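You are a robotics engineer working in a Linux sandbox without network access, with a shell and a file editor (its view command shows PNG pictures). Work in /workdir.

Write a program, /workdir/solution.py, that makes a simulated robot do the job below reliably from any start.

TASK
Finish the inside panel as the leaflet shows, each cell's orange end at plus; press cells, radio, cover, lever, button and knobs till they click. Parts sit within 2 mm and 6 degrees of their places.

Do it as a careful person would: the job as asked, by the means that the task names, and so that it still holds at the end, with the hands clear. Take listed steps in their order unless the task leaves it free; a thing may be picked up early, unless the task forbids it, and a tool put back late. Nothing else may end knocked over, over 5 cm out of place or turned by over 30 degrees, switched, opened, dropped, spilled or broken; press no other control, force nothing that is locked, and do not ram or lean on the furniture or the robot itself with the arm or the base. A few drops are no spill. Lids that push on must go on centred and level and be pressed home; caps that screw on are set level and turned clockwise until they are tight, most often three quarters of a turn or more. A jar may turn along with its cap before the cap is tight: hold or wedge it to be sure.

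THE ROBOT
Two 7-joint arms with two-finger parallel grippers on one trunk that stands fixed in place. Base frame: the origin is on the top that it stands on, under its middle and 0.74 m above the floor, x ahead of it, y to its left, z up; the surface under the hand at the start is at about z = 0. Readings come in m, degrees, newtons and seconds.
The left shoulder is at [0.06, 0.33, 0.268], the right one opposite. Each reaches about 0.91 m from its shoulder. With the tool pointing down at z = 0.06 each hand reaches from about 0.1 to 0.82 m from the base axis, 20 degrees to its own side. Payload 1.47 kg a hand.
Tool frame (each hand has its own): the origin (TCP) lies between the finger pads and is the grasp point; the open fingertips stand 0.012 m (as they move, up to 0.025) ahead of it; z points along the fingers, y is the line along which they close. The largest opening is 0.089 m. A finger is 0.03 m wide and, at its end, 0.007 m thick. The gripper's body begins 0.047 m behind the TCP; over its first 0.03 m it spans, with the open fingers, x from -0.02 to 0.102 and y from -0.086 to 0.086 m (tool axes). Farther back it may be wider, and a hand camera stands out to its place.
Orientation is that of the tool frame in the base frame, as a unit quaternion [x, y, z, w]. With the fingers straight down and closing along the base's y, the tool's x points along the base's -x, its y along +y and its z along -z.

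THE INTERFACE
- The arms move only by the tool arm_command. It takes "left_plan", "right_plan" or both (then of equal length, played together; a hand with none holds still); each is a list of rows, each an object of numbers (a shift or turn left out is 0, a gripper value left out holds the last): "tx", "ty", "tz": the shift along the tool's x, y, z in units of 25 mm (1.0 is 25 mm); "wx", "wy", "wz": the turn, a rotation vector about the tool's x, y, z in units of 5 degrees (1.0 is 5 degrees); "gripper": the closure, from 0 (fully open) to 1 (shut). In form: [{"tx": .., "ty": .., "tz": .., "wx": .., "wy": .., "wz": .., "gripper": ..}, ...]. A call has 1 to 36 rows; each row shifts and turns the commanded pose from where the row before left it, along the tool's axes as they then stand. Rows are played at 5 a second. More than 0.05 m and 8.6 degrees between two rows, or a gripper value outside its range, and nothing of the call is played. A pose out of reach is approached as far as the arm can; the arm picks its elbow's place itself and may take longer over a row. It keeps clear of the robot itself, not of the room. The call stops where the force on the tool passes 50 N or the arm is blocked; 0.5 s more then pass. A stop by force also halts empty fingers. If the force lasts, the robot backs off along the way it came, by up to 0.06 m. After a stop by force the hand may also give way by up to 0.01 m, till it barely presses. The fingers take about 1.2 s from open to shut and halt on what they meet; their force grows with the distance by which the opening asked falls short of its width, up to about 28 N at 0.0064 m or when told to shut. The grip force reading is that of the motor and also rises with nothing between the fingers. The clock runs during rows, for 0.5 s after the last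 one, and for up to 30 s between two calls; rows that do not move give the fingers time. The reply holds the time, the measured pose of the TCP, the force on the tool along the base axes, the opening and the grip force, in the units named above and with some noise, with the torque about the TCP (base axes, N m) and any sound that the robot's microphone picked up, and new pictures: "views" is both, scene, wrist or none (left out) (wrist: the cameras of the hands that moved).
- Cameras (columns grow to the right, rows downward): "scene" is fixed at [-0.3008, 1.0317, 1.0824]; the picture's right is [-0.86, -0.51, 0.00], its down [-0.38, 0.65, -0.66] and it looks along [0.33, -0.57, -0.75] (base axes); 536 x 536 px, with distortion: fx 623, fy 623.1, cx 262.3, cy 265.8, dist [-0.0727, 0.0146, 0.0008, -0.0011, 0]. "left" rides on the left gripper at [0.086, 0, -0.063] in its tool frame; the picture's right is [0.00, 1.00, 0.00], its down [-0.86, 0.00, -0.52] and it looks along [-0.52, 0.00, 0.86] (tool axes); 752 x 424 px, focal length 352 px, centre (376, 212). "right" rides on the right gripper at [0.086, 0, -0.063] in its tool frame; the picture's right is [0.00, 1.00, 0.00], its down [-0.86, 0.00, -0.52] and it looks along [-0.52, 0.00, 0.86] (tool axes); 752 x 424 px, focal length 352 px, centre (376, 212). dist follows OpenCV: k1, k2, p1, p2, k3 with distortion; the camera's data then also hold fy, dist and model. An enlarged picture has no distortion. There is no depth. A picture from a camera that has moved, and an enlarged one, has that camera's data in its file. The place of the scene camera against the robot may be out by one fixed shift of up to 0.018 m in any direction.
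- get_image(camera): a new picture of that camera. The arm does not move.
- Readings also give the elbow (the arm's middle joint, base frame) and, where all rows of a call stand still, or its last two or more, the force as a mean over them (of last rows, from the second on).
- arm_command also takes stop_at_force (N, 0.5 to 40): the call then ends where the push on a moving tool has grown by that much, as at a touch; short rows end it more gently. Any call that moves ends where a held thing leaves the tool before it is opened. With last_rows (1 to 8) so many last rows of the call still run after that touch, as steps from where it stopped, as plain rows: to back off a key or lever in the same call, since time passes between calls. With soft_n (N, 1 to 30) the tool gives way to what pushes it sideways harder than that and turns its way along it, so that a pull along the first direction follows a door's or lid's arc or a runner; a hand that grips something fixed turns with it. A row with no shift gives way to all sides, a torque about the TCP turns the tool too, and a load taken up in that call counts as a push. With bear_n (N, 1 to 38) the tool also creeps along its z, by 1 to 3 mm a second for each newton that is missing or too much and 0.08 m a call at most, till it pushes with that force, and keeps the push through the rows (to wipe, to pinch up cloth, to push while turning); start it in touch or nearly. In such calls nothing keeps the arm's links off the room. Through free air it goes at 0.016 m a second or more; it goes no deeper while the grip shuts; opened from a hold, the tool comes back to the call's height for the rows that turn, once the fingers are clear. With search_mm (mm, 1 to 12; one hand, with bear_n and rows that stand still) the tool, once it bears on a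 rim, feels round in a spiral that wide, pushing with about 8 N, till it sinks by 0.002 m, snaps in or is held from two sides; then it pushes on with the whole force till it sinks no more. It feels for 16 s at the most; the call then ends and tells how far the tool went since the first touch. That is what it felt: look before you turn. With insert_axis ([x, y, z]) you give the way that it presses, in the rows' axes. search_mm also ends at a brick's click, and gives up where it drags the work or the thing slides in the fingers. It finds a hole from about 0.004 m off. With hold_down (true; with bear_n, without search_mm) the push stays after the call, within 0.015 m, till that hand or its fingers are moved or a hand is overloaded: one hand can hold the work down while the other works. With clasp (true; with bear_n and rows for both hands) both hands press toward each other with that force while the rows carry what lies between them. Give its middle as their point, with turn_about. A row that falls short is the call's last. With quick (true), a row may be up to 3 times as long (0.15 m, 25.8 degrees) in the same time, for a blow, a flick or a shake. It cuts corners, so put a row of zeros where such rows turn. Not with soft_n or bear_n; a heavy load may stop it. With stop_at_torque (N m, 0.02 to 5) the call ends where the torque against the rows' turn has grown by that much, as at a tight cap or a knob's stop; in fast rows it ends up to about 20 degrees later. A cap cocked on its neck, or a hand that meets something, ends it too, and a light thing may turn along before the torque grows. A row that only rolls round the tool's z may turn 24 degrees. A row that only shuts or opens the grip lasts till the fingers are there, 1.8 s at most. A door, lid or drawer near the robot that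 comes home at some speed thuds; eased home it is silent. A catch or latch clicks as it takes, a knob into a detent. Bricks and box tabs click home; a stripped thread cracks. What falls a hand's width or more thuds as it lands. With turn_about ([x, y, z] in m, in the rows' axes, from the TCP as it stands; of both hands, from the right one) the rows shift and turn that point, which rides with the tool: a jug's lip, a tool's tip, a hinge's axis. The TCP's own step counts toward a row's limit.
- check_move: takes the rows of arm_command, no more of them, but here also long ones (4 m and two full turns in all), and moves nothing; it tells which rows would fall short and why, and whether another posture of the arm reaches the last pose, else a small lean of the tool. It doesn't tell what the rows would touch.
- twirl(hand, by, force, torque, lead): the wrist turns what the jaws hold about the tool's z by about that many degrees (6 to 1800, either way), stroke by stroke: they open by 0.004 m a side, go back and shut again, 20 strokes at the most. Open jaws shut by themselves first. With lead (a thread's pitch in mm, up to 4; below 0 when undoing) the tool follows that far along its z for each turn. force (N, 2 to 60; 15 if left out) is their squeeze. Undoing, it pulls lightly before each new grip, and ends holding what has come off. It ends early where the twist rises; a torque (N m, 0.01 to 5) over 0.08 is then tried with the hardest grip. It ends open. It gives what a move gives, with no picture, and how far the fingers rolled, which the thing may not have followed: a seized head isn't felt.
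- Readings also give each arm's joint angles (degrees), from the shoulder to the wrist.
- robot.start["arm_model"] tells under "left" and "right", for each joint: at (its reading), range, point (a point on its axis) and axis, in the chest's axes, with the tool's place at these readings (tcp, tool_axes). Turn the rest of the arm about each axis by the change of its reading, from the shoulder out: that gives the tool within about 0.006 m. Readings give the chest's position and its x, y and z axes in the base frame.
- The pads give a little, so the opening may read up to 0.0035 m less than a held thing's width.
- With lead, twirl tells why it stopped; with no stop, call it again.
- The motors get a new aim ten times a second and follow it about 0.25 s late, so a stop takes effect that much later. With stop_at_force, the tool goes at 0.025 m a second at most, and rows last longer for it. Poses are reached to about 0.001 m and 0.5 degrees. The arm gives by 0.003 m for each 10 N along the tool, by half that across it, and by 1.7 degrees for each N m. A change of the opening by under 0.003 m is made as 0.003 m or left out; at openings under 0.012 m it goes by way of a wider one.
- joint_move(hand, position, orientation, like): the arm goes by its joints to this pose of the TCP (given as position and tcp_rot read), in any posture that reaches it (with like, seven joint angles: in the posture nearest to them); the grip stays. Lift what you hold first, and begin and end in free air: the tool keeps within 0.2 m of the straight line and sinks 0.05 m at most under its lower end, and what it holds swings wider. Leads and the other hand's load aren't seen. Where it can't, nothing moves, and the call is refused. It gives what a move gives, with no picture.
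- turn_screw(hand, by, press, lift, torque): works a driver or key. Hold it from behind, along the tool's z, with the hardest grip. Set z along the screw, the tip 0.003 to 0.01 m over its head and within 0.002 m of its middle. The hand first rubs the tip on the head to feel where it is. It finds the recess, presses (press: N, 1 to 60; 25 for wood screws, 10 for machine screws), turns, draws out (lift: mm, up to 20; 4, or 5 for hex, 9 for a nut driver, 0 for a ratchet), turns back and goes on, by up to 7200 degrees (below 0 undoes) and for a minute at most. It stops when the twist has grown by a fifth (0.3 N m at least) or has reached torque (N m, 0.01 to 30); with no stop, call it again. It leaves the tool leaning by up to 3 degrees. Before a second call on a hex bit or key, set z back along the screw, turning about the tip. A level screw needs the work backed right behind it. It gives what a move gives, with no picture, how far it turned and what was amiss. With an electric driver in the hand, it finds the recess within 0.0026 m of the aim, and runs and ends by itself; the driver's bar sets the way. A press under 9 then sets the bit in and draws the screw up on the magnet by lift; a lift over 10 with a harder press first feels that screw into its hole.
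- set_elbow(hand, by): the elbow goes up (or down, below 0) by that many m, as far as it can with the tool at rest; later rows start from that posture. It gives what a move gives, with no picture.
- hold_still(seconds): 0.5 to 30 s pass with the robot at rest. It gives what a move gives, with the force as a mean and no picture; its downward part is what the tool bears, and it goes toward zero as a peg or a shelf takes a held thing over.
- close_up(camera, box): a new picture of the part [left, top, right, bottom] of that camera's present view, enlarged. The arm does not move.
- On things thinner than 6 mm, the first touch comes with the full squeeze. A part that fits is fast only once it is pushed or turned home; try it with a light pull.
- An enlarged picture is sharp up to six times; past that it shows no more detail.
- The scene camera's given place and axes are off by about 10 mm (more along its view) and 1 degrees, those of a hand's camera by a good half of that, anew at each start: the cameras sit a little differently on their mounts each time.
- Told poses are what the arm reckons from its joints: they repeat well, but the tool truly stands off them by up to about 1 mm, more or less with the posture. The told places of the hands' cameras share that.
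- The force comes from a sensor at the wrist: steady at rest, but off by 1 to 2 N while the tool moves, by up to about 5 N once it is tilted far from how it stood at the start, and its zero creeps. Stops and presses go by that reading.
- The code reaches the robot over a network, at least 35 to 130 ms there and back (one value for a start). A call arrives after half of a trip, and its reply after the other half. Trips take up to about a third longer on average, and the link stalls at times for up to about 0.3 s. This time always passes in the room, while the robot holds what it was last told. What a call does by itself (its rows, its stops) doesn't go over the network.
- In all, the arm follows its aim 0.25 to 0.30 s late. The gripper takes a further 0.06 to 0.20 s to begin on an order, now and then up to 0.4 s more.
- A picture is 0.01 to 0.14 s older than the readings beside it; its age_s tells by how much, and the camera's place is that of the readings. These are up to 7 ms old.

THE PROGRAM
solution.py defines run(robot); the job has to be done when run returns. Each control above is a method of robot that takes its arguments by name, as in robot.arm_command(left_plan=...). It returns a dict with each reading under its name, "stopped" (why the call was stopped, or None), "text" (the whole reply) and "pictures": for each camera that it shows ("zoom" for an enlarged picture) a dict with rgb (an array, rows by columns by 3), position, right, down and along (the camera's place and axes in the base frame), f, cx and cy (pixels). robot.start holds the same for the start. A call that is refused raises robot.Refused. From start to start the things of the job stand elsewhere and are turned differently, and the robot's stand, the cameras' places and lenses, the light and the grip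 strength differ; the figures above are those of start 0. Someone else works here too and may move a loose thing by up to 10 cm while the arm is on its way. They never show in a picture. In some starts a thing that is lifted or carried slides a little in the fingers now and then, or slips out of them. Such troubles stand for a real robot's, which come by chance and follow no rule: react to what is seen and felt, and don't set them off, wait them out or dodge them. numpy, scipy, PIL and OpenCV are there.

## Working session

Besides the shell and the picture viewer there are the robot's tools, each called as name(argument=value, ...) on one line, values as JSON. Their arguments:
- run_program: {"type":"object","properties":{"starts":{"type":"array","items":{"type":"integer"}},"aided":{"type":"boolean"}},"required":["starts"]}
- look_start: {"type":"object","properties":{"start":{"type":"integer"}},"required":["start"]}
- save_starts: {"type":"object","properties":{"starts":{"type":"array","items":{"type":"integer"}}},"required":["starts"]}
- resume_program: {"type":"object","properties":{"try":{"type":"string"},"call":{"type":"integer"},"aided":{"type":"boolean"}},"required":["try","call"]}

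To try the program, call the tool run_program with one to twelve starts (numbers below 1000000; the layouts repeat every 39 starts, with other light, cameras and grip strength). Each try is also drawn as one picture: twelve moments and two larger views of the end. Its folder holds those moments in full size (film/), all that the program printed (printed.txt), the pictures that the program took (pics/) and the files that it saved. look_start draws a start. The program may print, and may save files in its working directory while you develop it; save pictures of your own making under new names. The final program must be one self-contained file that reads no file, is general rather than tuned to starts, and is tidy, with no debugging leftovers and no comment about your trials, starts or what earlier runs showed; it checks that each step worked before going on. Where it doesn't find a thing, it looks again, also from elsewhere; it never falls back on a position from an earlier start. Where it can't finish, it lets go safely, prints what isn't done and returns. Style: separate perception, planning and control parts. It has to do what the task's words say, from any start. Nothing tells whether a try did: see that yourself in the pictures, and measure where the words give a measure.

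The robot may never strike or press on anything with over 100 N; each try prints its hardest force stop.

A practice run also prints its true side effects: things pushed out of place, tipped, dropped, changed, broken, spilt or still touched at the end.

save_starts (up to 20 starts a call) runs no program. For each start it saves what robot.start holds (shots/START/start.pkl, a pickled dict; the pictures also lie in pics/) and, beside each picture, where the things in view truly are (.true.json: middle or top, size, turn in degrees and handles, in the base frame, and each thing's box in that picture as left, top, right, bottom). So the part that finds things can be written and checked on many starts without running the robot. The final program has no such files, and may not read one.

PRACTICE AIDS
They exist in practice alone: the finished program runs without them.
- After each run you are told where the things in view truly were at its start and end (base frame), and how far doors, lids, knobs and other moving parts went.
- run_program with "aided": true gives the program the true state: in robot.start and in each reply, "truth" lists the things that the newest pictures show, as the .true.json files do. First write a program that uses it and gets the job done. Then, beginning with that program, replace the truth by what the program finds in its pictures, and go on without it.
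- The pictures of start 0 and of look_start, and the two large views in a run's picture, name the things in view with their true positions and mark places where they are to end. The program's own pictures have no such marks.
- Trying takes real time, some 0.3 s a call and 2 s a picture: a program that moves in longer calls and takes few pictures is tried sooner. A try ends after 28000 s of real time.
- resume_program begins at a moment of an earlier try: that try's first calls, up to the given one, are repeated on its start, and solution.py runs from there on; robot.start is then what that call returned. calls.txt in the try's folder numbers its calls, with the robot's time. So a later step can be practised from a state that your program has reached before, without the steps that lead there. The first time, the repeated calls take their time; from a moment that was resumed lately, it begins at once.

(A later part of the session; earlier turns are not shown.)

```bash
cd /workdir; cat src/d3_moves.py; cat dev/t_route.py dev/t_plan.py
```

```text
# ======================================================================================
# Planning: which hand takes a part, how, and whether it passes it to the other
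# ======================================================================================

APPROACH, LIFT, HOVER = 60.0, 55.0, 30.0
EXCHANGE_COST = 7.0


@dataclass(eq=False)
class Stand:
    """One hand at the part: where the part is, and the arm's posture before it goes straight there."""
    hand: str
    grip: Grip
    part: np.ndarray
    opened: float
    before: np.ndarray = None
    rest: np.ndarray = None     # the posture of the other arm meanwhile
    cost: float = 0.0
    short: float = 0.0          # how far above its seat the fingers have to let the part go

    @property
    def tool(self):
        return self.part @ self.grip.tool


class Planner:
    def __init__(self, world):
        self.world = world
        self.refused = []       # (hand, tool pose) that turned out not to work

    def rests(self, hand):
        """Postures in which an idle arm is out of the way, the usual one first."""
        swing = SIDE[hand] * self.world.arms[hand].sense
        return np.array([[swing * out, -8, 0, 108, 0, 64, 0] for out in (85, 35, 105)], float)

    def on_tool(self, hand, gap=None):
        load = self.world.loads[hand]
        balls = hand_balls(self.world.gaps[hand] if gap is None else gap)
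        return np.r_[balls, load_balls(load.kind, load.in_tool)] if load else balls

    def space(self, hand, others=None, gap=None):
        """The room of an arm while the other stands as it does, or in one of the given postures."""
        other = OTHER[hand]
        others = self.world.postures[other][None] if others is None else others
        return Space(self.world.arms[hand], self.on_tool(hand, gap), self.world.things,
                     self.world.arms[other].balls(others, self.on_tool(other)))

    def allowed(self, hand, tool):
        return not any(hand == whose and all(np.less(apart(tool, bad), (12, 10))) for whose, bad in self.refused)

    def reachable(self, hand, stands, way, aloft=False):
        """Those of the stands that the arm can take up along way(stand), its last pose coming first."""
        foot = self.world.arms[hand].foot
        stands = [stand for stand in stands if norm(stand.tool[:2, 3] - foot[:2]) < 900 and self.allowed(hand, stand.tool)]
        if not stands:
            return []
        rests = self.rests(OTHER[hand])
        space = self.space(hand, rests, max(stand.opened for stand in stands))
        found = zip(stands, *space.stands([way(stand) for stand in stands], aloft))
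        done = [replace(stand, hand=hand, before=path[-1], rest=rests[rest], cost=stand.cost + cost)
                for stand, path, cost, rest in found if cost < np.inf]
        return sorted(done, key=lambda stand: stand.cost)

    def take_options(self, thing, grips):
        """The grips whose fingertips have room at the part as it lies, as stands, the most promising first."""
        relief = Relief(self.world.besides(thing), finger_room=1)
        tools = thing.pose @ np.array([grip.tool for grip in grips])
        tilts = tilt_of(-tools[:, :3, 2])
        usable = (tilts < 65) & relief.may_admit(tools, np.array([grip.width for grip in grips]))
        stands = [Stand('', grips[k], thing.pose, 0.0, cost=grips[k].cost + tilts[k] / 20 + (tilts[k] / 45) ** 4)
                  for k in np.flatnonzero(usable)]
        return relief, sorted(stands, key=lambda stand: stand.cost)

    def takes(self, relief, options, hands, wanted=lambda stand: True, batch=16):
        """Yields lists of stands in which the hands can take the part, one stand for each way of turning the tool."""
        seen, found = set(), []
        for stand in options:
            key = (stand.grip.tool[:3, :3] * 5).round().astype(int).tobytes()
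            if key in seen:
                continue
            width = stand.grip.width
            by = next((by for by in (14, 9, 5) if relief.admits(stand.tool, width, wider(width, by), APPROACH)), 0)
            if by and wanted(stand):
                seen.add(key)
                found.append(replace(stand, opened=wider(width, by), cost=stand.cost + 6 / by))
            if len(found) == batch:
                yield [taken for hand in hands for taken in self.reachable(hand, found, self.way_to_take)]
                found = []
        yield [taken for hand in hands for taken in self.reachable(hand, found, self.way_to_take)]

    @staticmethod
    def way_to_take(stand):
        return [stand.tool, shift(z=LIFT) @ stand.tool, stand.tool @ shift(z=-APPROACH)]

    def put_options(self, kind, seat, grips):
        """For each grip the stands in which the fingertips have room when the part is about to go home."""
        relief = Relief(self.world.things, finger_room=0)
        held, widths = np.array([grip.tool for grip in grips]), np.array([grip.width for grip in grips])
        options = {}
        for part in seat @ kind.turns[::3 if kind is BUTTON else 1]:
            tools = shift(z=kind.loose[-1]) @ part @ held
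            tilts = tilt_of(-tools[:, :3, 2])
            for k in np.flatnonzero((tilts < 47) & relief.may_admit(tools, widths)):
                cost = grips[k].cost + tilts[k] / 7 + (tilts[k] / 33) ** 4
                options.setdefault(grips[k], []).append(Stand('', grips[k], part, wider(widths[k], 4), cost=cost))
        return relief, options

    @staticmethod
    def lowest(kind, relief, stand):
        """The stand with the lowest height at which the hand has room to let the part go, or None."""
        for short in kind.loose:
            if relief.admits(shift(z=short) @ stand.tool, stand.grip.width, stand.opened, 30):
                return replace(stand, short=short, cost=stand.cost + (short - kind.loose[0]) / 2)
        return None

    def puts(self, kind, relief, stands, hand):
        stands = [stand for stand in (self.lowest(kind, relief, stand) for stand in stands) if stand]
        return self.reachable(hand, stands, lambda stand: [shift(z=z) @ stand.tool for z in (stand.short, kind.lead + HOVER)])

    def best_puts(self, kind, relief, options, hand, count=10):
        """The best stands at the seat for one hand, with grips that differ."""
        stands = sorted(itertools.chain(*options.values()), key=lambda stand: stand.cost)
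        found = {}
        for k in range(0, min(len(stands), 480), 60):
            for stand in self.puts(kind, relief, stands[k:k + 60], hand):
                found.setdefault(stand.grip, stand)
            if len(found) >= count:
                break
        return sorted(found.values(), key=lambda stand: stand.cost)[:3 * count]

    def plan_take(self, thing, seat):
        """The stand in which to take a part so that it can reach its seat, or None."""
        kind, grips = thing.kind, grips_of(thing.kind)
        relief, options = self.take_options(thing, grips)
        at_seat, put_options = self.put_options(kind, seat, grips)
        best = None
        direct = sorted((stand for stand in options if stand.grip in put_options),
                        key=lambda stand: stand.cost + min(put.cost for put in put_options[stand.grip]))
        for takes in itertools.islice(self.takes(relief, direct, OTHER, lambda stand: any(
                self.lowest(kind, at_seat, put) for put in put_options[stand.grip])), 8):
            for hand in OTHER:
                mine = {take.grip: take for take in takes if take.hand == hand}
                for put in self.puts(kind, at_seat, [put for grip in mine for put in put_options[grip]], hand):
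                    cost = mine[put.grip].cost + put.cost
                    if not best or cost < best.cost:
                        best = replace(mine[put.grip], cost=cost)
            if best:
                break
        if best and best.cost < 2 * grips[0].cost + EXCHANGE_COST + 4:
            return best
        for hand in OTHER:
            for put in self.best_puts(kind, at_seat, put_options, OTHER[hand])[:12]:
                worth = [stand for stand in options if not best or stand.cost + put.cost + EXCHANGE_COST < best.cost]
                for takes in itertools.islice(self.takes(relief, worth[:1500], [hand],
                                                         lambda stand: side_by_side(stand.grip, put.grip)), 4):
                    cost = takes[0].cost + put.cost + EXCHANGE_COST if takes else np.inf
                    if cost < (best.cost if best else np.inf):
                        best = replace(takes[0], cost=cost)
                    if takes:
                        break
        return best or next((min(takes, key=lambda stand: stand.cost)
                             for takes in self.takes(relief, options, OTHER) if takes), None)

    def plan_put(self, hand, seat):
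        """The stand in which this hand brings its load to the seat, or None."""
        load = self.world.loads[hand]
        grip = Grip(inverse(load.in_tool), load.width)
        relief, options = self.put_options(load.kind, seat, [grip])
        return next(iter(self.puts(load.kind, relief, options.get(grip, []), hand)), None)

    def plan_exchange(self, hand, seat):
        """Two stands, the giver's and the taker's, that bring the load nearer to its seat; or None."""
        load, other = self.world.loads[hand], OTHER[hand]
        giving, grips = Grip(inverse(load.in_tool), load.width), grips_of(load.kind)
        relief, options = self.put_options(load.kind, seat, grips)
        beside = {grip: options[grip] for grip in list(options)[:600] if side_by_side(giving, grip)}
        meetings = (self.meeting(hand, giving, put.grip) for put in self.best_puts(load.kind, relief, beside, other)[:6])
        return next(filter(None, meetings), None)

    def meeting(self, hand, giving, taking):
        """Where in the air two hands can hold a part together."""
        other, random = OTHER[hand], np.random.default_rng(len(self.refused))
        parts = np.tile(np.eye(4), (6000, 1, 1))
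        parts[:, :3, :3] = Rotation.random(len(parts), random_state=random).as_matrix()
        parts[:, :3, 3] = random.uniform((200, -200, 130), (360, 200, 300), (len(parts), 3))
        ease = sum((parts @ grip.tool)[:, :3, 2] @ (0.3, -0.8 * SIDE[whose], -1)
                   for whose, grip in ((hand, giving), (other, taking)))
        parts = parts[np.argsort(-ease)[:150]]
        paths, costs = {}, parts[:, 2, 3] / 100
        for whose, grip in ((hand, giving), (other, taking)):
            space = self.space(whose, self.rests(OTHER[whose])[:1], wider(grip.width, 10))
            ways = [[part @ grip.tool, part @ grip.tool @ shift(z=-APPROACH)] for part in parts]
            paths[whose], cost, _ = space.stands(ways, hand_too=True)
            costs = costs + np.where([self.allowed(whose, way[0]) for way in ways], cost, np.inf)
        for k in np.argsort(costs)[:np.isfinite(costs).sum()]:
            balls = [self.world.arms[whose].balls(paths[whose][k][:1], hand_balls(FULL_GAP)) for whose in (hand, other)]
            if all(ball_gap(centres[:, links < 7], radii[links < 7], *rest[:2]) > 40
                   for (centres, radii, links), rest in (balls, balls[::-1])):
                return (Stand(hand, giving, parts[k], wider(giving.width, 8), paths[hand][k][0], self.rests(other)[0]),
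                        Stand(other, taking, parts[k], wider(taking.width, 8), paths[other][k][1]))
        return None

    def plan_set_down(self, hand):
        """The stand in which to lay the load on a free place of the mat that both hands reach well, or None."""
        load = self.world.loads[hand]
        kind, grip = load.kind, Grip(inverse(load.in_tool), load.width)
        relief, opened = Relief(self.world.things, finger_room=3), wider(load.width, 8)
        room = ndimage.distance_transform_edt(relief.heights[::5, ::5] == 0) * 5
        places = [place for place in lattice((100, -450, 0), (520, 450, 0), 30)
                  if cv2.pointPolygonTest(self.world.table.astype(np.float32), tuple(place[:2]), True) > 90]

        def unease(place):
            crowding = max(0, kind.shape.radius + 60 - room[tuple(relief.cell(place) // 5)])
            return crowding * 10 + sum(abs(norm(place - arm.foot) - 420) for arm in self.world.arms.values())

        stands = []
        for place, rest, spin in itertools.product(sorted(places, key=unease)[:12:4], resting_poses(kind), kind.turns):
            tilt = tilt_of(-(rest @ spin @ grip.tool)[:3, 2])
            cost = unease(place) / 100 + tilt / 15 + tilt_of(rest[:3, 2]) / 90
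            stands += [Stand('', grip, shift(*place) @ turn(Z, yaw) @ rest @ spin, opened, cost=cost)
                       for yaw in range(0, 360, 45) if tilt < 65]
        for short in (0, 3, 8, 15):
            fitting = (replace(stand, short=short) for stand in sorted(stands, key=lambda stand: stand.cost)
                       if relief.admits(shift(z=short) @ stand.tool, load.width, opened))
            if found := self.reachable(hand, list(itertools.islice(fitting, 120)), lambda stand: [
                    stand.tool, stand.tool @ shift(z=-APPROACH), shift(z=LIFT) @ stand.tool]):
                return found[0]
        return None

    def handiest(self, stands, way, aloft=False):
        """The stand that either hand takes up most easily from where it is, or None."""
        found = [stand for hand in OTHER if not self.world.loads[hand] for stand in self.reachable(hand, stands, way, aloft)]
        return min(found, default=None, key=lambda stand: stand.cost + norm(
            (stand.before - self.world.postures[stand.hand]) * JOINT_WEIGHTS) / 80)

    def plan_press(self, thing):
        """The stand in which the shut fingertips rest on the top of a part that is home, or None."""
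        relief = Relief(self.world.besides(thing), finger_room=0)
        under = carry(thing.pose, lattice((-4, -4, 0), (4, 4, 0), 1))[:, :2]
        top = max(solid.roof(thing.pose, under).max() for solid in thing.shape.solids)
        over = pose(np.r_[thing.pose[:2, 3], top], self.world.housing.pose[:3, :3])
        stands = [Stand('', Grip(turn(Z, yaw) @ DOWN @ shift(z=-tip_reach(0)), 0), over, 0.0, cost=bool(yaw % 180) * 1.5)
                  for yaw in range(0, 360, 90)]
        stands = [stand for stand in stands if relief.admits(shift(z=1) @ stand.tool, 0, 0)] or stands
        return self.handiest(stands, lambda stand: [stand.tool, shift(z=thing.kind.loose[-1] + HOVER) @ stand.tool])

    def in_sight(self, patch, eye):
        """Whether nothing known stands between a camera and the patch."""
        points = np.r_[patch.corners[patch.corners[:, 2] > 0], [patch.middle]]
        return not any(thing.shape.hides(carry(inverse(thing.pose), points), carry(inverse(thing.pose), eye), -8).any()
                       for thing in self.world.things if thing.shape in (MAST, ARM_FOOT, EASEL)
                       and thing.shape.distance(carry(inverse(thing.pose), points)).min() > 8)

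    def plan_look(self, patch):
        """A stand with a slanting view of the patch, from another side than before; or None."""
        stands = []
        for heading, lean, distance in itertools.product(range(0, 360, 30), (5, -10, 20), (260, 360)):
            tool = shift(*patch.middle) @ turn(Z, heading) @ DOWN @ turn(Y, lean) @ shift(*-carry(CAMERA, distance * Z))
            eye = carry(tool, CAMERA[:3, 3])
            side = unit((eye - patch.middle)[:2])
            cost = sum(10 * max(0, side @ look) for look in patch.looks) - 14 * abs(side @ patch.toward)
            if self.in_sight(patch, eye):
                stands.append(Stand('', Grip(tool, FULL_GAP), np.eye(4), FULL_GAP,
                                    cost=cost + abs(lean - 5) / 10 + distance / 70))
        return self.handiest(stands, lambda stand: [stand.tool], aloft=True)

    def plan_overview(self, hand, bearing):
        """The stand from which a hand's camera looks down on a sector of the table, or None."""
        over = shift(*self.world.arms[hand].foot) @ turn(Z, bearing * SIDE[hand]) @ shift(420, 0, 440)
        tool = over @ turn(Y, 13) @ turn(Z, -90) @ turn(X, 180) @ inverse(CAMERA)
        stand = Stand(hand, Grip(tool, FULL_GAP), np.eye(4), FULL_GAP)
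        return next(iter(self.reachable(hand, [stand], lambda stand: [tool], aloft=True)), None)
exec(open('/workdir/dev/lib.py').read())
W,P=wload('runs/026_start79/s0255.pkl');P.refused=[]
st=P.plan_put('left',W.housing.pose@W.free_seats(CELL)[0]);print(W.postures,st.before,st.rest)
sp=P.space('left');a,b=W.postures['left'],st.before
line=np.linspace(a,b,15);print(sp.clearance(line)[0].round());print(sp.arm.tool(line)[:,:3,3].round().T)
t=time.time();print(sp.route(a,b),time.time()-t)
exec(open('/workdir/dev/lib.py').read());exec(open('/workdir/dev/truth.py').read())
only=os.environ.get('ONLY','').split(',')
for n in map(int,sys.argv[1:]):
    st=loadp(f'shots/{n}/start.pkl');W=World(st);W.things+=truth_things(saved_truth(n))
    for h in OTHER: W.postures[h]=np.array(st[h+'_joint angles']);W.gaps[h]=88
    P=Planner(W);line=f'{n}'
    for k in STEPS:
        for seat in k.seats:
            S=W.housing.pose@seat
            if not W.loose(k): W.things.append(Thing(k.shape,S,k,seat));continue
            th=W.loose(k)[0];t=time.time()
            if only==[''] or k.name in only:
                b=P.plan_take(th,S)
                if not b or b.cost>float(os.environ.get('OVER',0))+2*grips_of(k)[0].cost: line+=f' | {k.name[:4]} '+(f'{b.hand[0].upper()} c{b.cost:.0f} t{tilt_of(-b.tool[:3,2]):.0f} w{b.grip.width:.0f}' if b else f'NONE')+f' {th.middle[:2].round().astype(int)}'
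            th.pose=S;th.seat=seat
    print(line,flush=True)
```

```bash
cd /workdir; cat src/e1_rig.py src/e2_mover.py src/e3_scout.py
```

```text
# ======================================================================================
# Control: the robot's commands
# ======================================================================================

class Setback(Exception):
    """A step did not go as planned; it may be tried again."""


class Blocked(Setback):
    """An arm cannot go the way that was planned."""


class GiveUp(Exception):
    """The job cannot be finished."""


class Rig:
    """The robot in millimetres and poses. It keeps the world's record of the arms up to date."""

    def __init__(self, robot, world):
        self.robot, self.world = robot, world
        self.mounts = {hand: CAMERA for hand in OTHER}
        self.readings, self.clicks = {}, 0
        self.note(robot.start)
        self.aims = {hand: self.tool(hand) for hand in OTHER}

    def note(self, reply):
        self.readings.update(reply)
        self.clicks += any(sound in str(reply.get('heard')) for sound in ('snap', 'click'))
        for hand in OTHER:
            self.world.postures[hand] = np.array(self.readings[f'{hand}_joint angles'], float)
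            self.world.gaps[hand] = float(np.clip(self.readings[f'{hand}_finger_gap'] * 1000, 0, FULL_GAP))

    def call(self, control, aims=(), **arguments):
        """Aims are the commanded poses that the call should leave; rows count from them, not from the measured ones."""
        try:
            reply = getattr(self.robot, control)(**arguments)
        except self.robot.Refused as refusal:
            raise Blocked(f'the robot refused {control}: {refusal}') from None
        self.note(reply)
        for hand, aim in dict(aims).items():
            followed = not reply['stopped'] and np.less(apart(aim, self.tool(hand)), (3.5, 1.5)).all()
            self.aims[hand] = aim if followed else self.tool(hand)
        for hand, load in self.world.loads.items():
            if load and abs(self.world.gaps[hand] - load.width) > min(2.5, load.width / 2):
                self.note_slip(hand, load)
        return reply

    def note_slip(self, hand, load):
        """The gap has changed round a load: once the fingers have shut, it tells whether they still hold it."""
        self.note(self.robot.hold_still(seconds=2))
        load.width, load.sound = self.world.gaps[hand], False
        if load.width > 1.2:
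            raise Setback(f'the {load.kind.name} has turned in the fingers')
        self.world.loads[hand] = None
        self.world.lose(load.kind, self.tool(hand) @ load.in_tool)
        raise Setback(f'the {load.kind.name} slipped out of the fingers')

    def tool(self, hand):
        rotation = Rotation.from_quat(self.readings[f'{hand}_tcp_rot']).as_matrix()
        return pose(np.array(self.readings[f'{hand}_position']) * 1000, rotation)

    def force(self, hand):
        return np.array(self.readings[f'{hand}_contact_force'], float)

    @staticmethod
    def steps(start, target, step):
        """Shifts and turns that lead straight from one pose to another, each of at most step mm."""
        way = untwist(inverse(start) @ target)
        count = int(max(norm(way[:3]) / step, norm(way[3:]) / min(step, 8))) + 1
        poses = [start @ twist(way * k / count) for k in range(count + 1)]
        return [untwist(inverse(a) @ b) for a, b in zip(poses, poses[1:])]

    @staticmethod
    def row(step):
        return dict(zip(('tx', 'ty', 'tz', 'wx', 'wy', 'wz'), (step / np.repeat((25, 5), 3)).tolist()))

    def play(self, hand, steps, **options):
        for k in range(0, len(steps), 36):
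            aim = functools.reduce(np.matmul, map(twist, steps[k:k + 36]), self.aims[hand])
            reply = self.call('arm_command', {hand: aim}, **{f'{hand}_plan': list(map(self.row, steps[k:k + 36]))}, **options)
            if reply['stopped']:
                break
        return reply

    def slide(self, hand, target, step=20.0, pause=0, **options):
        return self.play(hand, self.steps(self.aims[hand], target, step) + [np.zeros(6)] * pause, **options)

    def can_slide(self, hand, *targets):
        """Whether the robot expects to pass these poses, one after the other."""
        way = zip((self.aims[hand], *targets), targets)
        rows = [self.row(step) for start, target in way for step in self.steps(start, target, 12)]
        return 'fall short' not in self.robot.check_move(**{f'{hand}_plan': rows[:36]})['text']

    def set_gap(self, hand, gap, pause=0):
        rows = [{'gripper': float(np.clip(1 - gap / FULL_GAP, 0, 1))}] + [{}] * pause
        return self.call('arm_command', {hand: self.aims[hand]}, **{f'{hand}_plan': rows})

    def swing(self, hand, posture, halvings=4):
        """Goes straight in the joints. A way that the robot refuses is gone in halves, a short one by rows."""
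        tool = self.world.arms[hand].tool(posture)
        try:
            return self.call('joint_move', {hand: tool}, hand=hand, position=(tool[:3, 3] / 1000).tolist(),
                             orientation=Rotation.from_matrix(tool[:3, :3]).as_quat().tolist(), like=posture.tolist())
        except Blocked:
            if np.abs(posture - self.world.postures[hand]) @ JOINT_WEIGHTS < 35 and self.can_slide(hand, tool):
                return self.slide(hand, tool, step=12)
            if not halvings:
                raise
        reply = self.swing(hand, (self.world.postures[hand] + posture) / 2, halvings - 1)
        return reply if reply['stopped'] else self.swing(hand, posture, halvings - 1)

    def look(self, hand, points=None, margin=4.0):
        """A picture from the hand's camera, enlarged to show the given points with a margin round them."""
        if points is None:
            picture = self.call('get_image', camera=hand)['pictures'][hand]
        else:
            local = carry(inverse(self.tool(hand) @ self.mounts[hand]), points)
            depth = np.maximum(local[:, 2:], 20)
            pixels = np.concatenate([(local[:, :2] + side * margin) / depth for side in (1, -1)]) * FOCAL + PICTURE / 2
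            low, high = np.clip([pixels.min(axis=0), pixels.max(axis=0)], 0, PICTURE)
            half = PICTURE / 2 * np.clip(((high - low) / PICTURE).max(), 1 / 6, 1)
            middle = np.clip((low + high) / 2, half, PICTURE - half)
            box = np.r_[middle - half, middle + half].round().astype(int).tolist()
            picture = self.call('close_up', camera=hand, box=box)['pictures']['zoom']
        return View(picture, self.tool(hand)[:3, 3], self.mounts[hand])
# ======================================================================================
# Control: the arms' ways
# ======================================================================================

class Mover:
    """Brings the arms to their stands and away again."""

    def __init__(self, rig, planner):
        self.rig, self.planner, self.world = rig, planner, rig.world

    def go(self, hand, posture, slack=2.0):
        if np.abs(self.world.postures[hand] - posture).max() < slack:
            return
        way = self.planner.space(hand).route(self.world.postures[hand], posture)
        if way is None:
            raise Blocked(f'no free way for the {hand} arm')
        for posture in way:
            if self.rig.swing(hand, posture)['stopped']:
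                raise Blocked(f'the {hand} arm was stopped on its way')

    def clear(self, hand, posture):
        """Sends an arm to a resting posture, after the other one if that is in its way."""
        with contextlib.suppress(Blocked):
            if self.planner.space(hand).clearance(posture[None]).min() > 15:
                return self.go(hand, posture, slack=8)
        self.go(OTHER[hand], self.planner.rests(OTHER[hand])[0], slack=8)
        return self.go(hand, posture, slack=8)

    def take_up(self, stand):
        if stand is None:
            raise Blocked('no posture found for the next move')
        if not self.world.loads[stand.hand] and abs(self.world.gaps[stand.hand] - stand.opened) > 1.5:
            self.rig.set_gap(stand.hand, stand.opened)
        try:
            if stand.rest is not None:
                self.clear(OTHER[stand.hand], stand.rest)
            self.go(stand.hand, stand.before)
        except Blocked:
            self.planner.refused.append((stand.hand, stand.tool))
            raise

    def check(self, stand, *targets):
        """Asks the robot whether the hand can go on to these poses; if not, the stand is not planned again."""
        if not self.rig.can_slide(stand.hand, *targets):
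            self.planner.refused.append((stand.hand, stand.tool))
            raise Blocked(f'the {stand.hand} hand would not arrive')

    def reach(self, stand, target, step=12.0, tolerance=4.0, **options):
        """A straight move that has to arrive; where it doesn't, the stand is not planned again."""
        self.rig.slide(stand.hand, target, step, pause=0 if options else 1, **options)
        if not np.less(apart(self.rig.tool(stand.hand), target), (tolerance, 2.5)).all():
            self.planner.refused.append((stand.hand, stand.tool))
            raise Blocked(f'the {stand.hand} hand did not arrive')

    def withdraw(self, hand, back=30.0, up=25.0):
        """Back along the fingers, then up."""
        start = self.rig.aims[hand]
        behind = start @ shift(z=-back)
        self.rig.play(hand, self.rig.steps(start, behind, 12) + self.rig.steps(behind, shift(z=up) @ behind, 25))

    def park(self):
        for hand in OTHER:
            self.clear(hand, self.planner.rests(hand)[0])
# ======================================================================================
# Control: looking
# ======================================================================================

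class Scout:
    """Takes the pictures that keep the world's record of the table true."""
    BEARINGS = (95, 40, -15, -70)

    def __init__(self, mover):
        self.mover, self.rig, self.planner, self.world = mover, mover.rig, mover.planner, mover.world
        self.mount_support = {hand: 0.0 for hand in OTHER}
        self.surveys = 0

    def look(self, hand, points=None, margin=4.0, ignoring=()):
        """A view that knows what stands in it."""
        view = self.rig.look(hand, points, margin)
        view.blockers = [(finger_shape(round(self.world.gaps[whose])), view.tool if whose == hand else self.rig.tool(whose))
                         for whose in OTHER]
        view.blockers += [(thing.shape, thing.pose) for thing in self.world.besides(*ignoring) if thing.kind]
        return view

    def look_at_table(self, hand, thing, margin):
        """A close view of something that lies about; the board under it is set right on the way."""
        world, view = self.world, self.look(hand, thing.corners, margin, ignoring=[thing])
        boards = [board for board in world.furniture if board.shape in BOARDS]
        for board in boards:
            if board.shape.distance(carry(inverse(board.pose), thing.middle)) < 30:
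                fit = fit_shape([(view, board.shape)], board.pose, (2, 2, 0, 0, 0, 0.5), shift(*thing.middle), 4)
                board.pose = fit.pose if fit.support > 0.35 else board.pose
        grounds = [other.shape for other in world.home(*STEPS) if other.kind is not CELL]
        view.foreign = foreign(view, world.furniture)
        view.taken = view.cover([item for item in view.blockers if item[0] not in grounds], 1).astype(np.float32)
        view.blockers += [(board.shape, board.pose) for board in boards] + [(POCKET_WALLS, world.housing.pose @ SUNKEN)]
        return view

    def calibrate(self, hand, open_view):
        views, gaps = [open_view], [self.world.gaps[hand]]
        for gap in (62, 35, 12):
            self.rig.set_gap(hand, gap, pause=1)
            views.append(self.rig.look(hand))
            gaps.append(self.world.gaps[hand])
        mount, support = find_mount(views, gaps)
        if support > self.mount_support[hand]:
            self.rig.mounts[hand], self.mount_support[hand] = mount, support

    def overviews(self):
        """Views of the whole table, from other places at each survey."""
        views, aside = [], (0, 14, -14)[self.surveys % 3]
        for hand in OTHER:
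            mine = []
            for bearing in self.BEARINGS[::-SIDE[hand]]:
                try:
                    self.mover.take_up(self.planner.plan_overview(hand, min(bearing + aside, 100)))
                except Blocked:
                    continue
                mine.append(self.look(hand))
                if self.mount_support[hand] < 0.52:
                    self.calibrate(hand, mine[-1])
            for view in mine:
                view.pose = view.tool @ self.rig.mounts[hand]
            views += mine
        return views

    def survey(self, keen=False):
        """Forgets where all loose things are and charts the table anew."""
        world = self.world
        unseen = [] if world.with_shape(EASEL) else [Thing(AHEAD, np.eye(4))]
        boards = [thing for thing in world.things if thing.shape in BOARDS]
        world.things = world.besides(*world.loose(*STEPS), *world.patches) + unseen
        try:
            views = self.overviews()
        finally:
            world.things = world.besides(*unseen)
        self.surveys += 1
        world.table, found = find_furniture(views, world.besides(*boards))
        world.things = world.besides(*(world.with_shape(thing.shape) for thing in found)) + found
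        if world.with_shape(PARTS_BOARD) and not world.home(SPINDLE):
            world.things.append(Thing(SPINDLE.shape, world.with_shape(PARTS_BOARD).pose @ shift(*HOLDER), SPINDLE))
        world.things += Chart(views, world.things).patches(world.table, keen)

    def watcher(self, patch):
        """The hand whose camera has a good view of a patch from where it is, if any."""
        for hand in OTHER:
            camera = self.rig.tool(hand) @ self.rig.mounts[hand]
            local = carry(inverse(camera), patch.corners)
            in_frame = (np.abs(local[:, :2] / local[:, 2:] + (0, 0.2)) < (0.8, 0.35)).all()
            slant = tilt_of(unit(camera[:3, 3] - patch.middle))
            if in_frame and 150 < local[:, 2].mean() < 380 and 12 < slant < 42 and self.planner.in_sight(patch, camera[:3, 3]):
                return hand
        return None

    def face(self, patch):
        """Brings a camera to a new side of the patch; the hand is returned."""
        hand = None if patch.looks else self.watcher(patch)
        patch.looks.append(np.zeros(2))
        if not hand:
            stand = self.planner.plan_look(patch)
            self.mover.take_up(stand)
            hand = stand.hand
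        patch.looks[-1] = unit((carry(self.rig.tool(hand), CAMERA[:3, 3]) - patch.middle)[:2])
        return hand

    def look_round(self, hand, patch):
        """Charts the table round a place where a part is missed; whatever is new there may be that part."""
        world = self.world
        chart = Chart([self.look(hand)], world.besides(*world.patches))
        for new in chart.patches(world.table):
            away = norm((new.middle - patch.middle)[:2])
            known = any(norm((new.middle - old.middle)[:2]) < 20 for old in world.patches if old is not patch)
            if STRAY_REACH / 2 < away < 220 and not known:
                new.suspect, new.stray = patch.suspect, True
                world.things.append(new)
        if chart.bare[chart.inside(patch.middle[:2] + circle(STRAY_REACH))].mean() > 0.9:
            world.things.remove(patch)

    def identify(self, patch, wanted):
        """The part at a patch, or None. One view will do for a part that rests where the survey saw it."""
        kinds, again = sorted(filter(self.world.free_seats, STEPS), key=patch.misfit), len(patch.views) > 1
        kinds = [kind for kind in kinds if patch.misfit(kind) < patch.misfit(kinds[0]) + (4 if again else 1.3)]
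        found = None if patch.stray else recognise(patch.views[-1], patch, kinds, self.world)
        patch.suspect = found.kind if found else patch.suspect
        if not found or found.leaning:
            kind = patch.suspect or (wanted if wanted in kinds[:4] else None)
            found = search(patch.views, patch, kind, self.world) if kind and again else None
        if found and found.kind.badge:
            patch.toward = found.pose[:2, :3] @ found.kind.badge.facing
        return found and right_way_round(patch.views if found.leaning else patch.views[-1:], found)

    def enter(self, found, patch):
        """Puts a part on record in place of the patches that it explains."""
        thing = Thing(found.kind.shape, found.pose, found.kind, leaning=found.leaning)
        outline = cv2.convexHull(thing.corners[:, :2].astype(np.float32))
        explained = [other for other in self.world.patches if other.stray and other.suspect is thing.kind
                     or cv2.pointPolygonTest(outline, tuple(other.middle[:2]), True) > -8]
        self.world.things = self.world.besides(patch, *explained) + [thing]
        for view in patch.views:
            view.blockers.append((thing.shape, thing.pose))
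            view.taken[view.cover(view.blockers[-1:], 2)] = 1

    def inspect(self, patch, wanted=None):
        """Looks at a patch from close by; it may turn out to be one part, several or, after three looks, none."""
        if len(patch.looks) >= 3:
            self.world.things.remove(patch)
            return
        hand = self.face(patch)
        if patch.stray and not patch.views:
            self.look_round(hand, patch)
        if patch not in self.world.things:
            return
        margin = STRAY_REACH + 10 if patch.stray or (patch.views and not patch.suspect) else 14
        patch.views = patch.views[-1:] + [self.look_at_table(hand, patch, margin)]
        unexplained = 1.0
        while unexplained > 0.4 and (found := self.identify(patch, wanted)):
            self.enter(found, patch)
            unexplained -= 1 if patch.stray else 1.3 * Patch.of(found.kind, found.pose).size.prod() / patch.size.prod()
            patch.suspect = wanted = None

    def suspect_housing(self, kind):
        """What has fallen on the housing or its fixture doesn't show on a chart: each stretch has to be searched."""
        for y in (-125, -60, 0, 60, 125):
            self.world.lose(kind, self.world.housing.pose @ shift(y=y))

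    def find(self, kind):
        """A loose part of the kind, with what lies round it known too."""
        world = self.world
        for remedy in (self.survey, lambda: self.suspect_housing(kind), lambda: self.survey(keen=True), None):
            while (likely := [patch for patch in world.patches if patch.misfit(kind) < (5 if remedy else 99)]) and (
                    not world.loose(kind) or any(patch.stray and patch.suspect is kind for patch in likely)):
                with contextlib.suppress(Blocked):
                    self.inspect(min(likely, key=lambda patch: patch.misfit(kind) + len(patch.looks) / 2), kind)
            if world.loose(kind):
                break
            if not remedy:
                raise GiveUp(f'the {kind.name} is nowhere to be seen')
            remedy()
        thing = max(world.loose(kind), key=lambda thing: round(thing.middle[2] / 10))
        while near := [patch for patch in world.patches if len(patch.looks) < 2
                       and norm(patch.middle - thing.middle) < patch.shape.radius + thing.shape.radius + 45]:
            self.inspect(near[0])
        return thing
```

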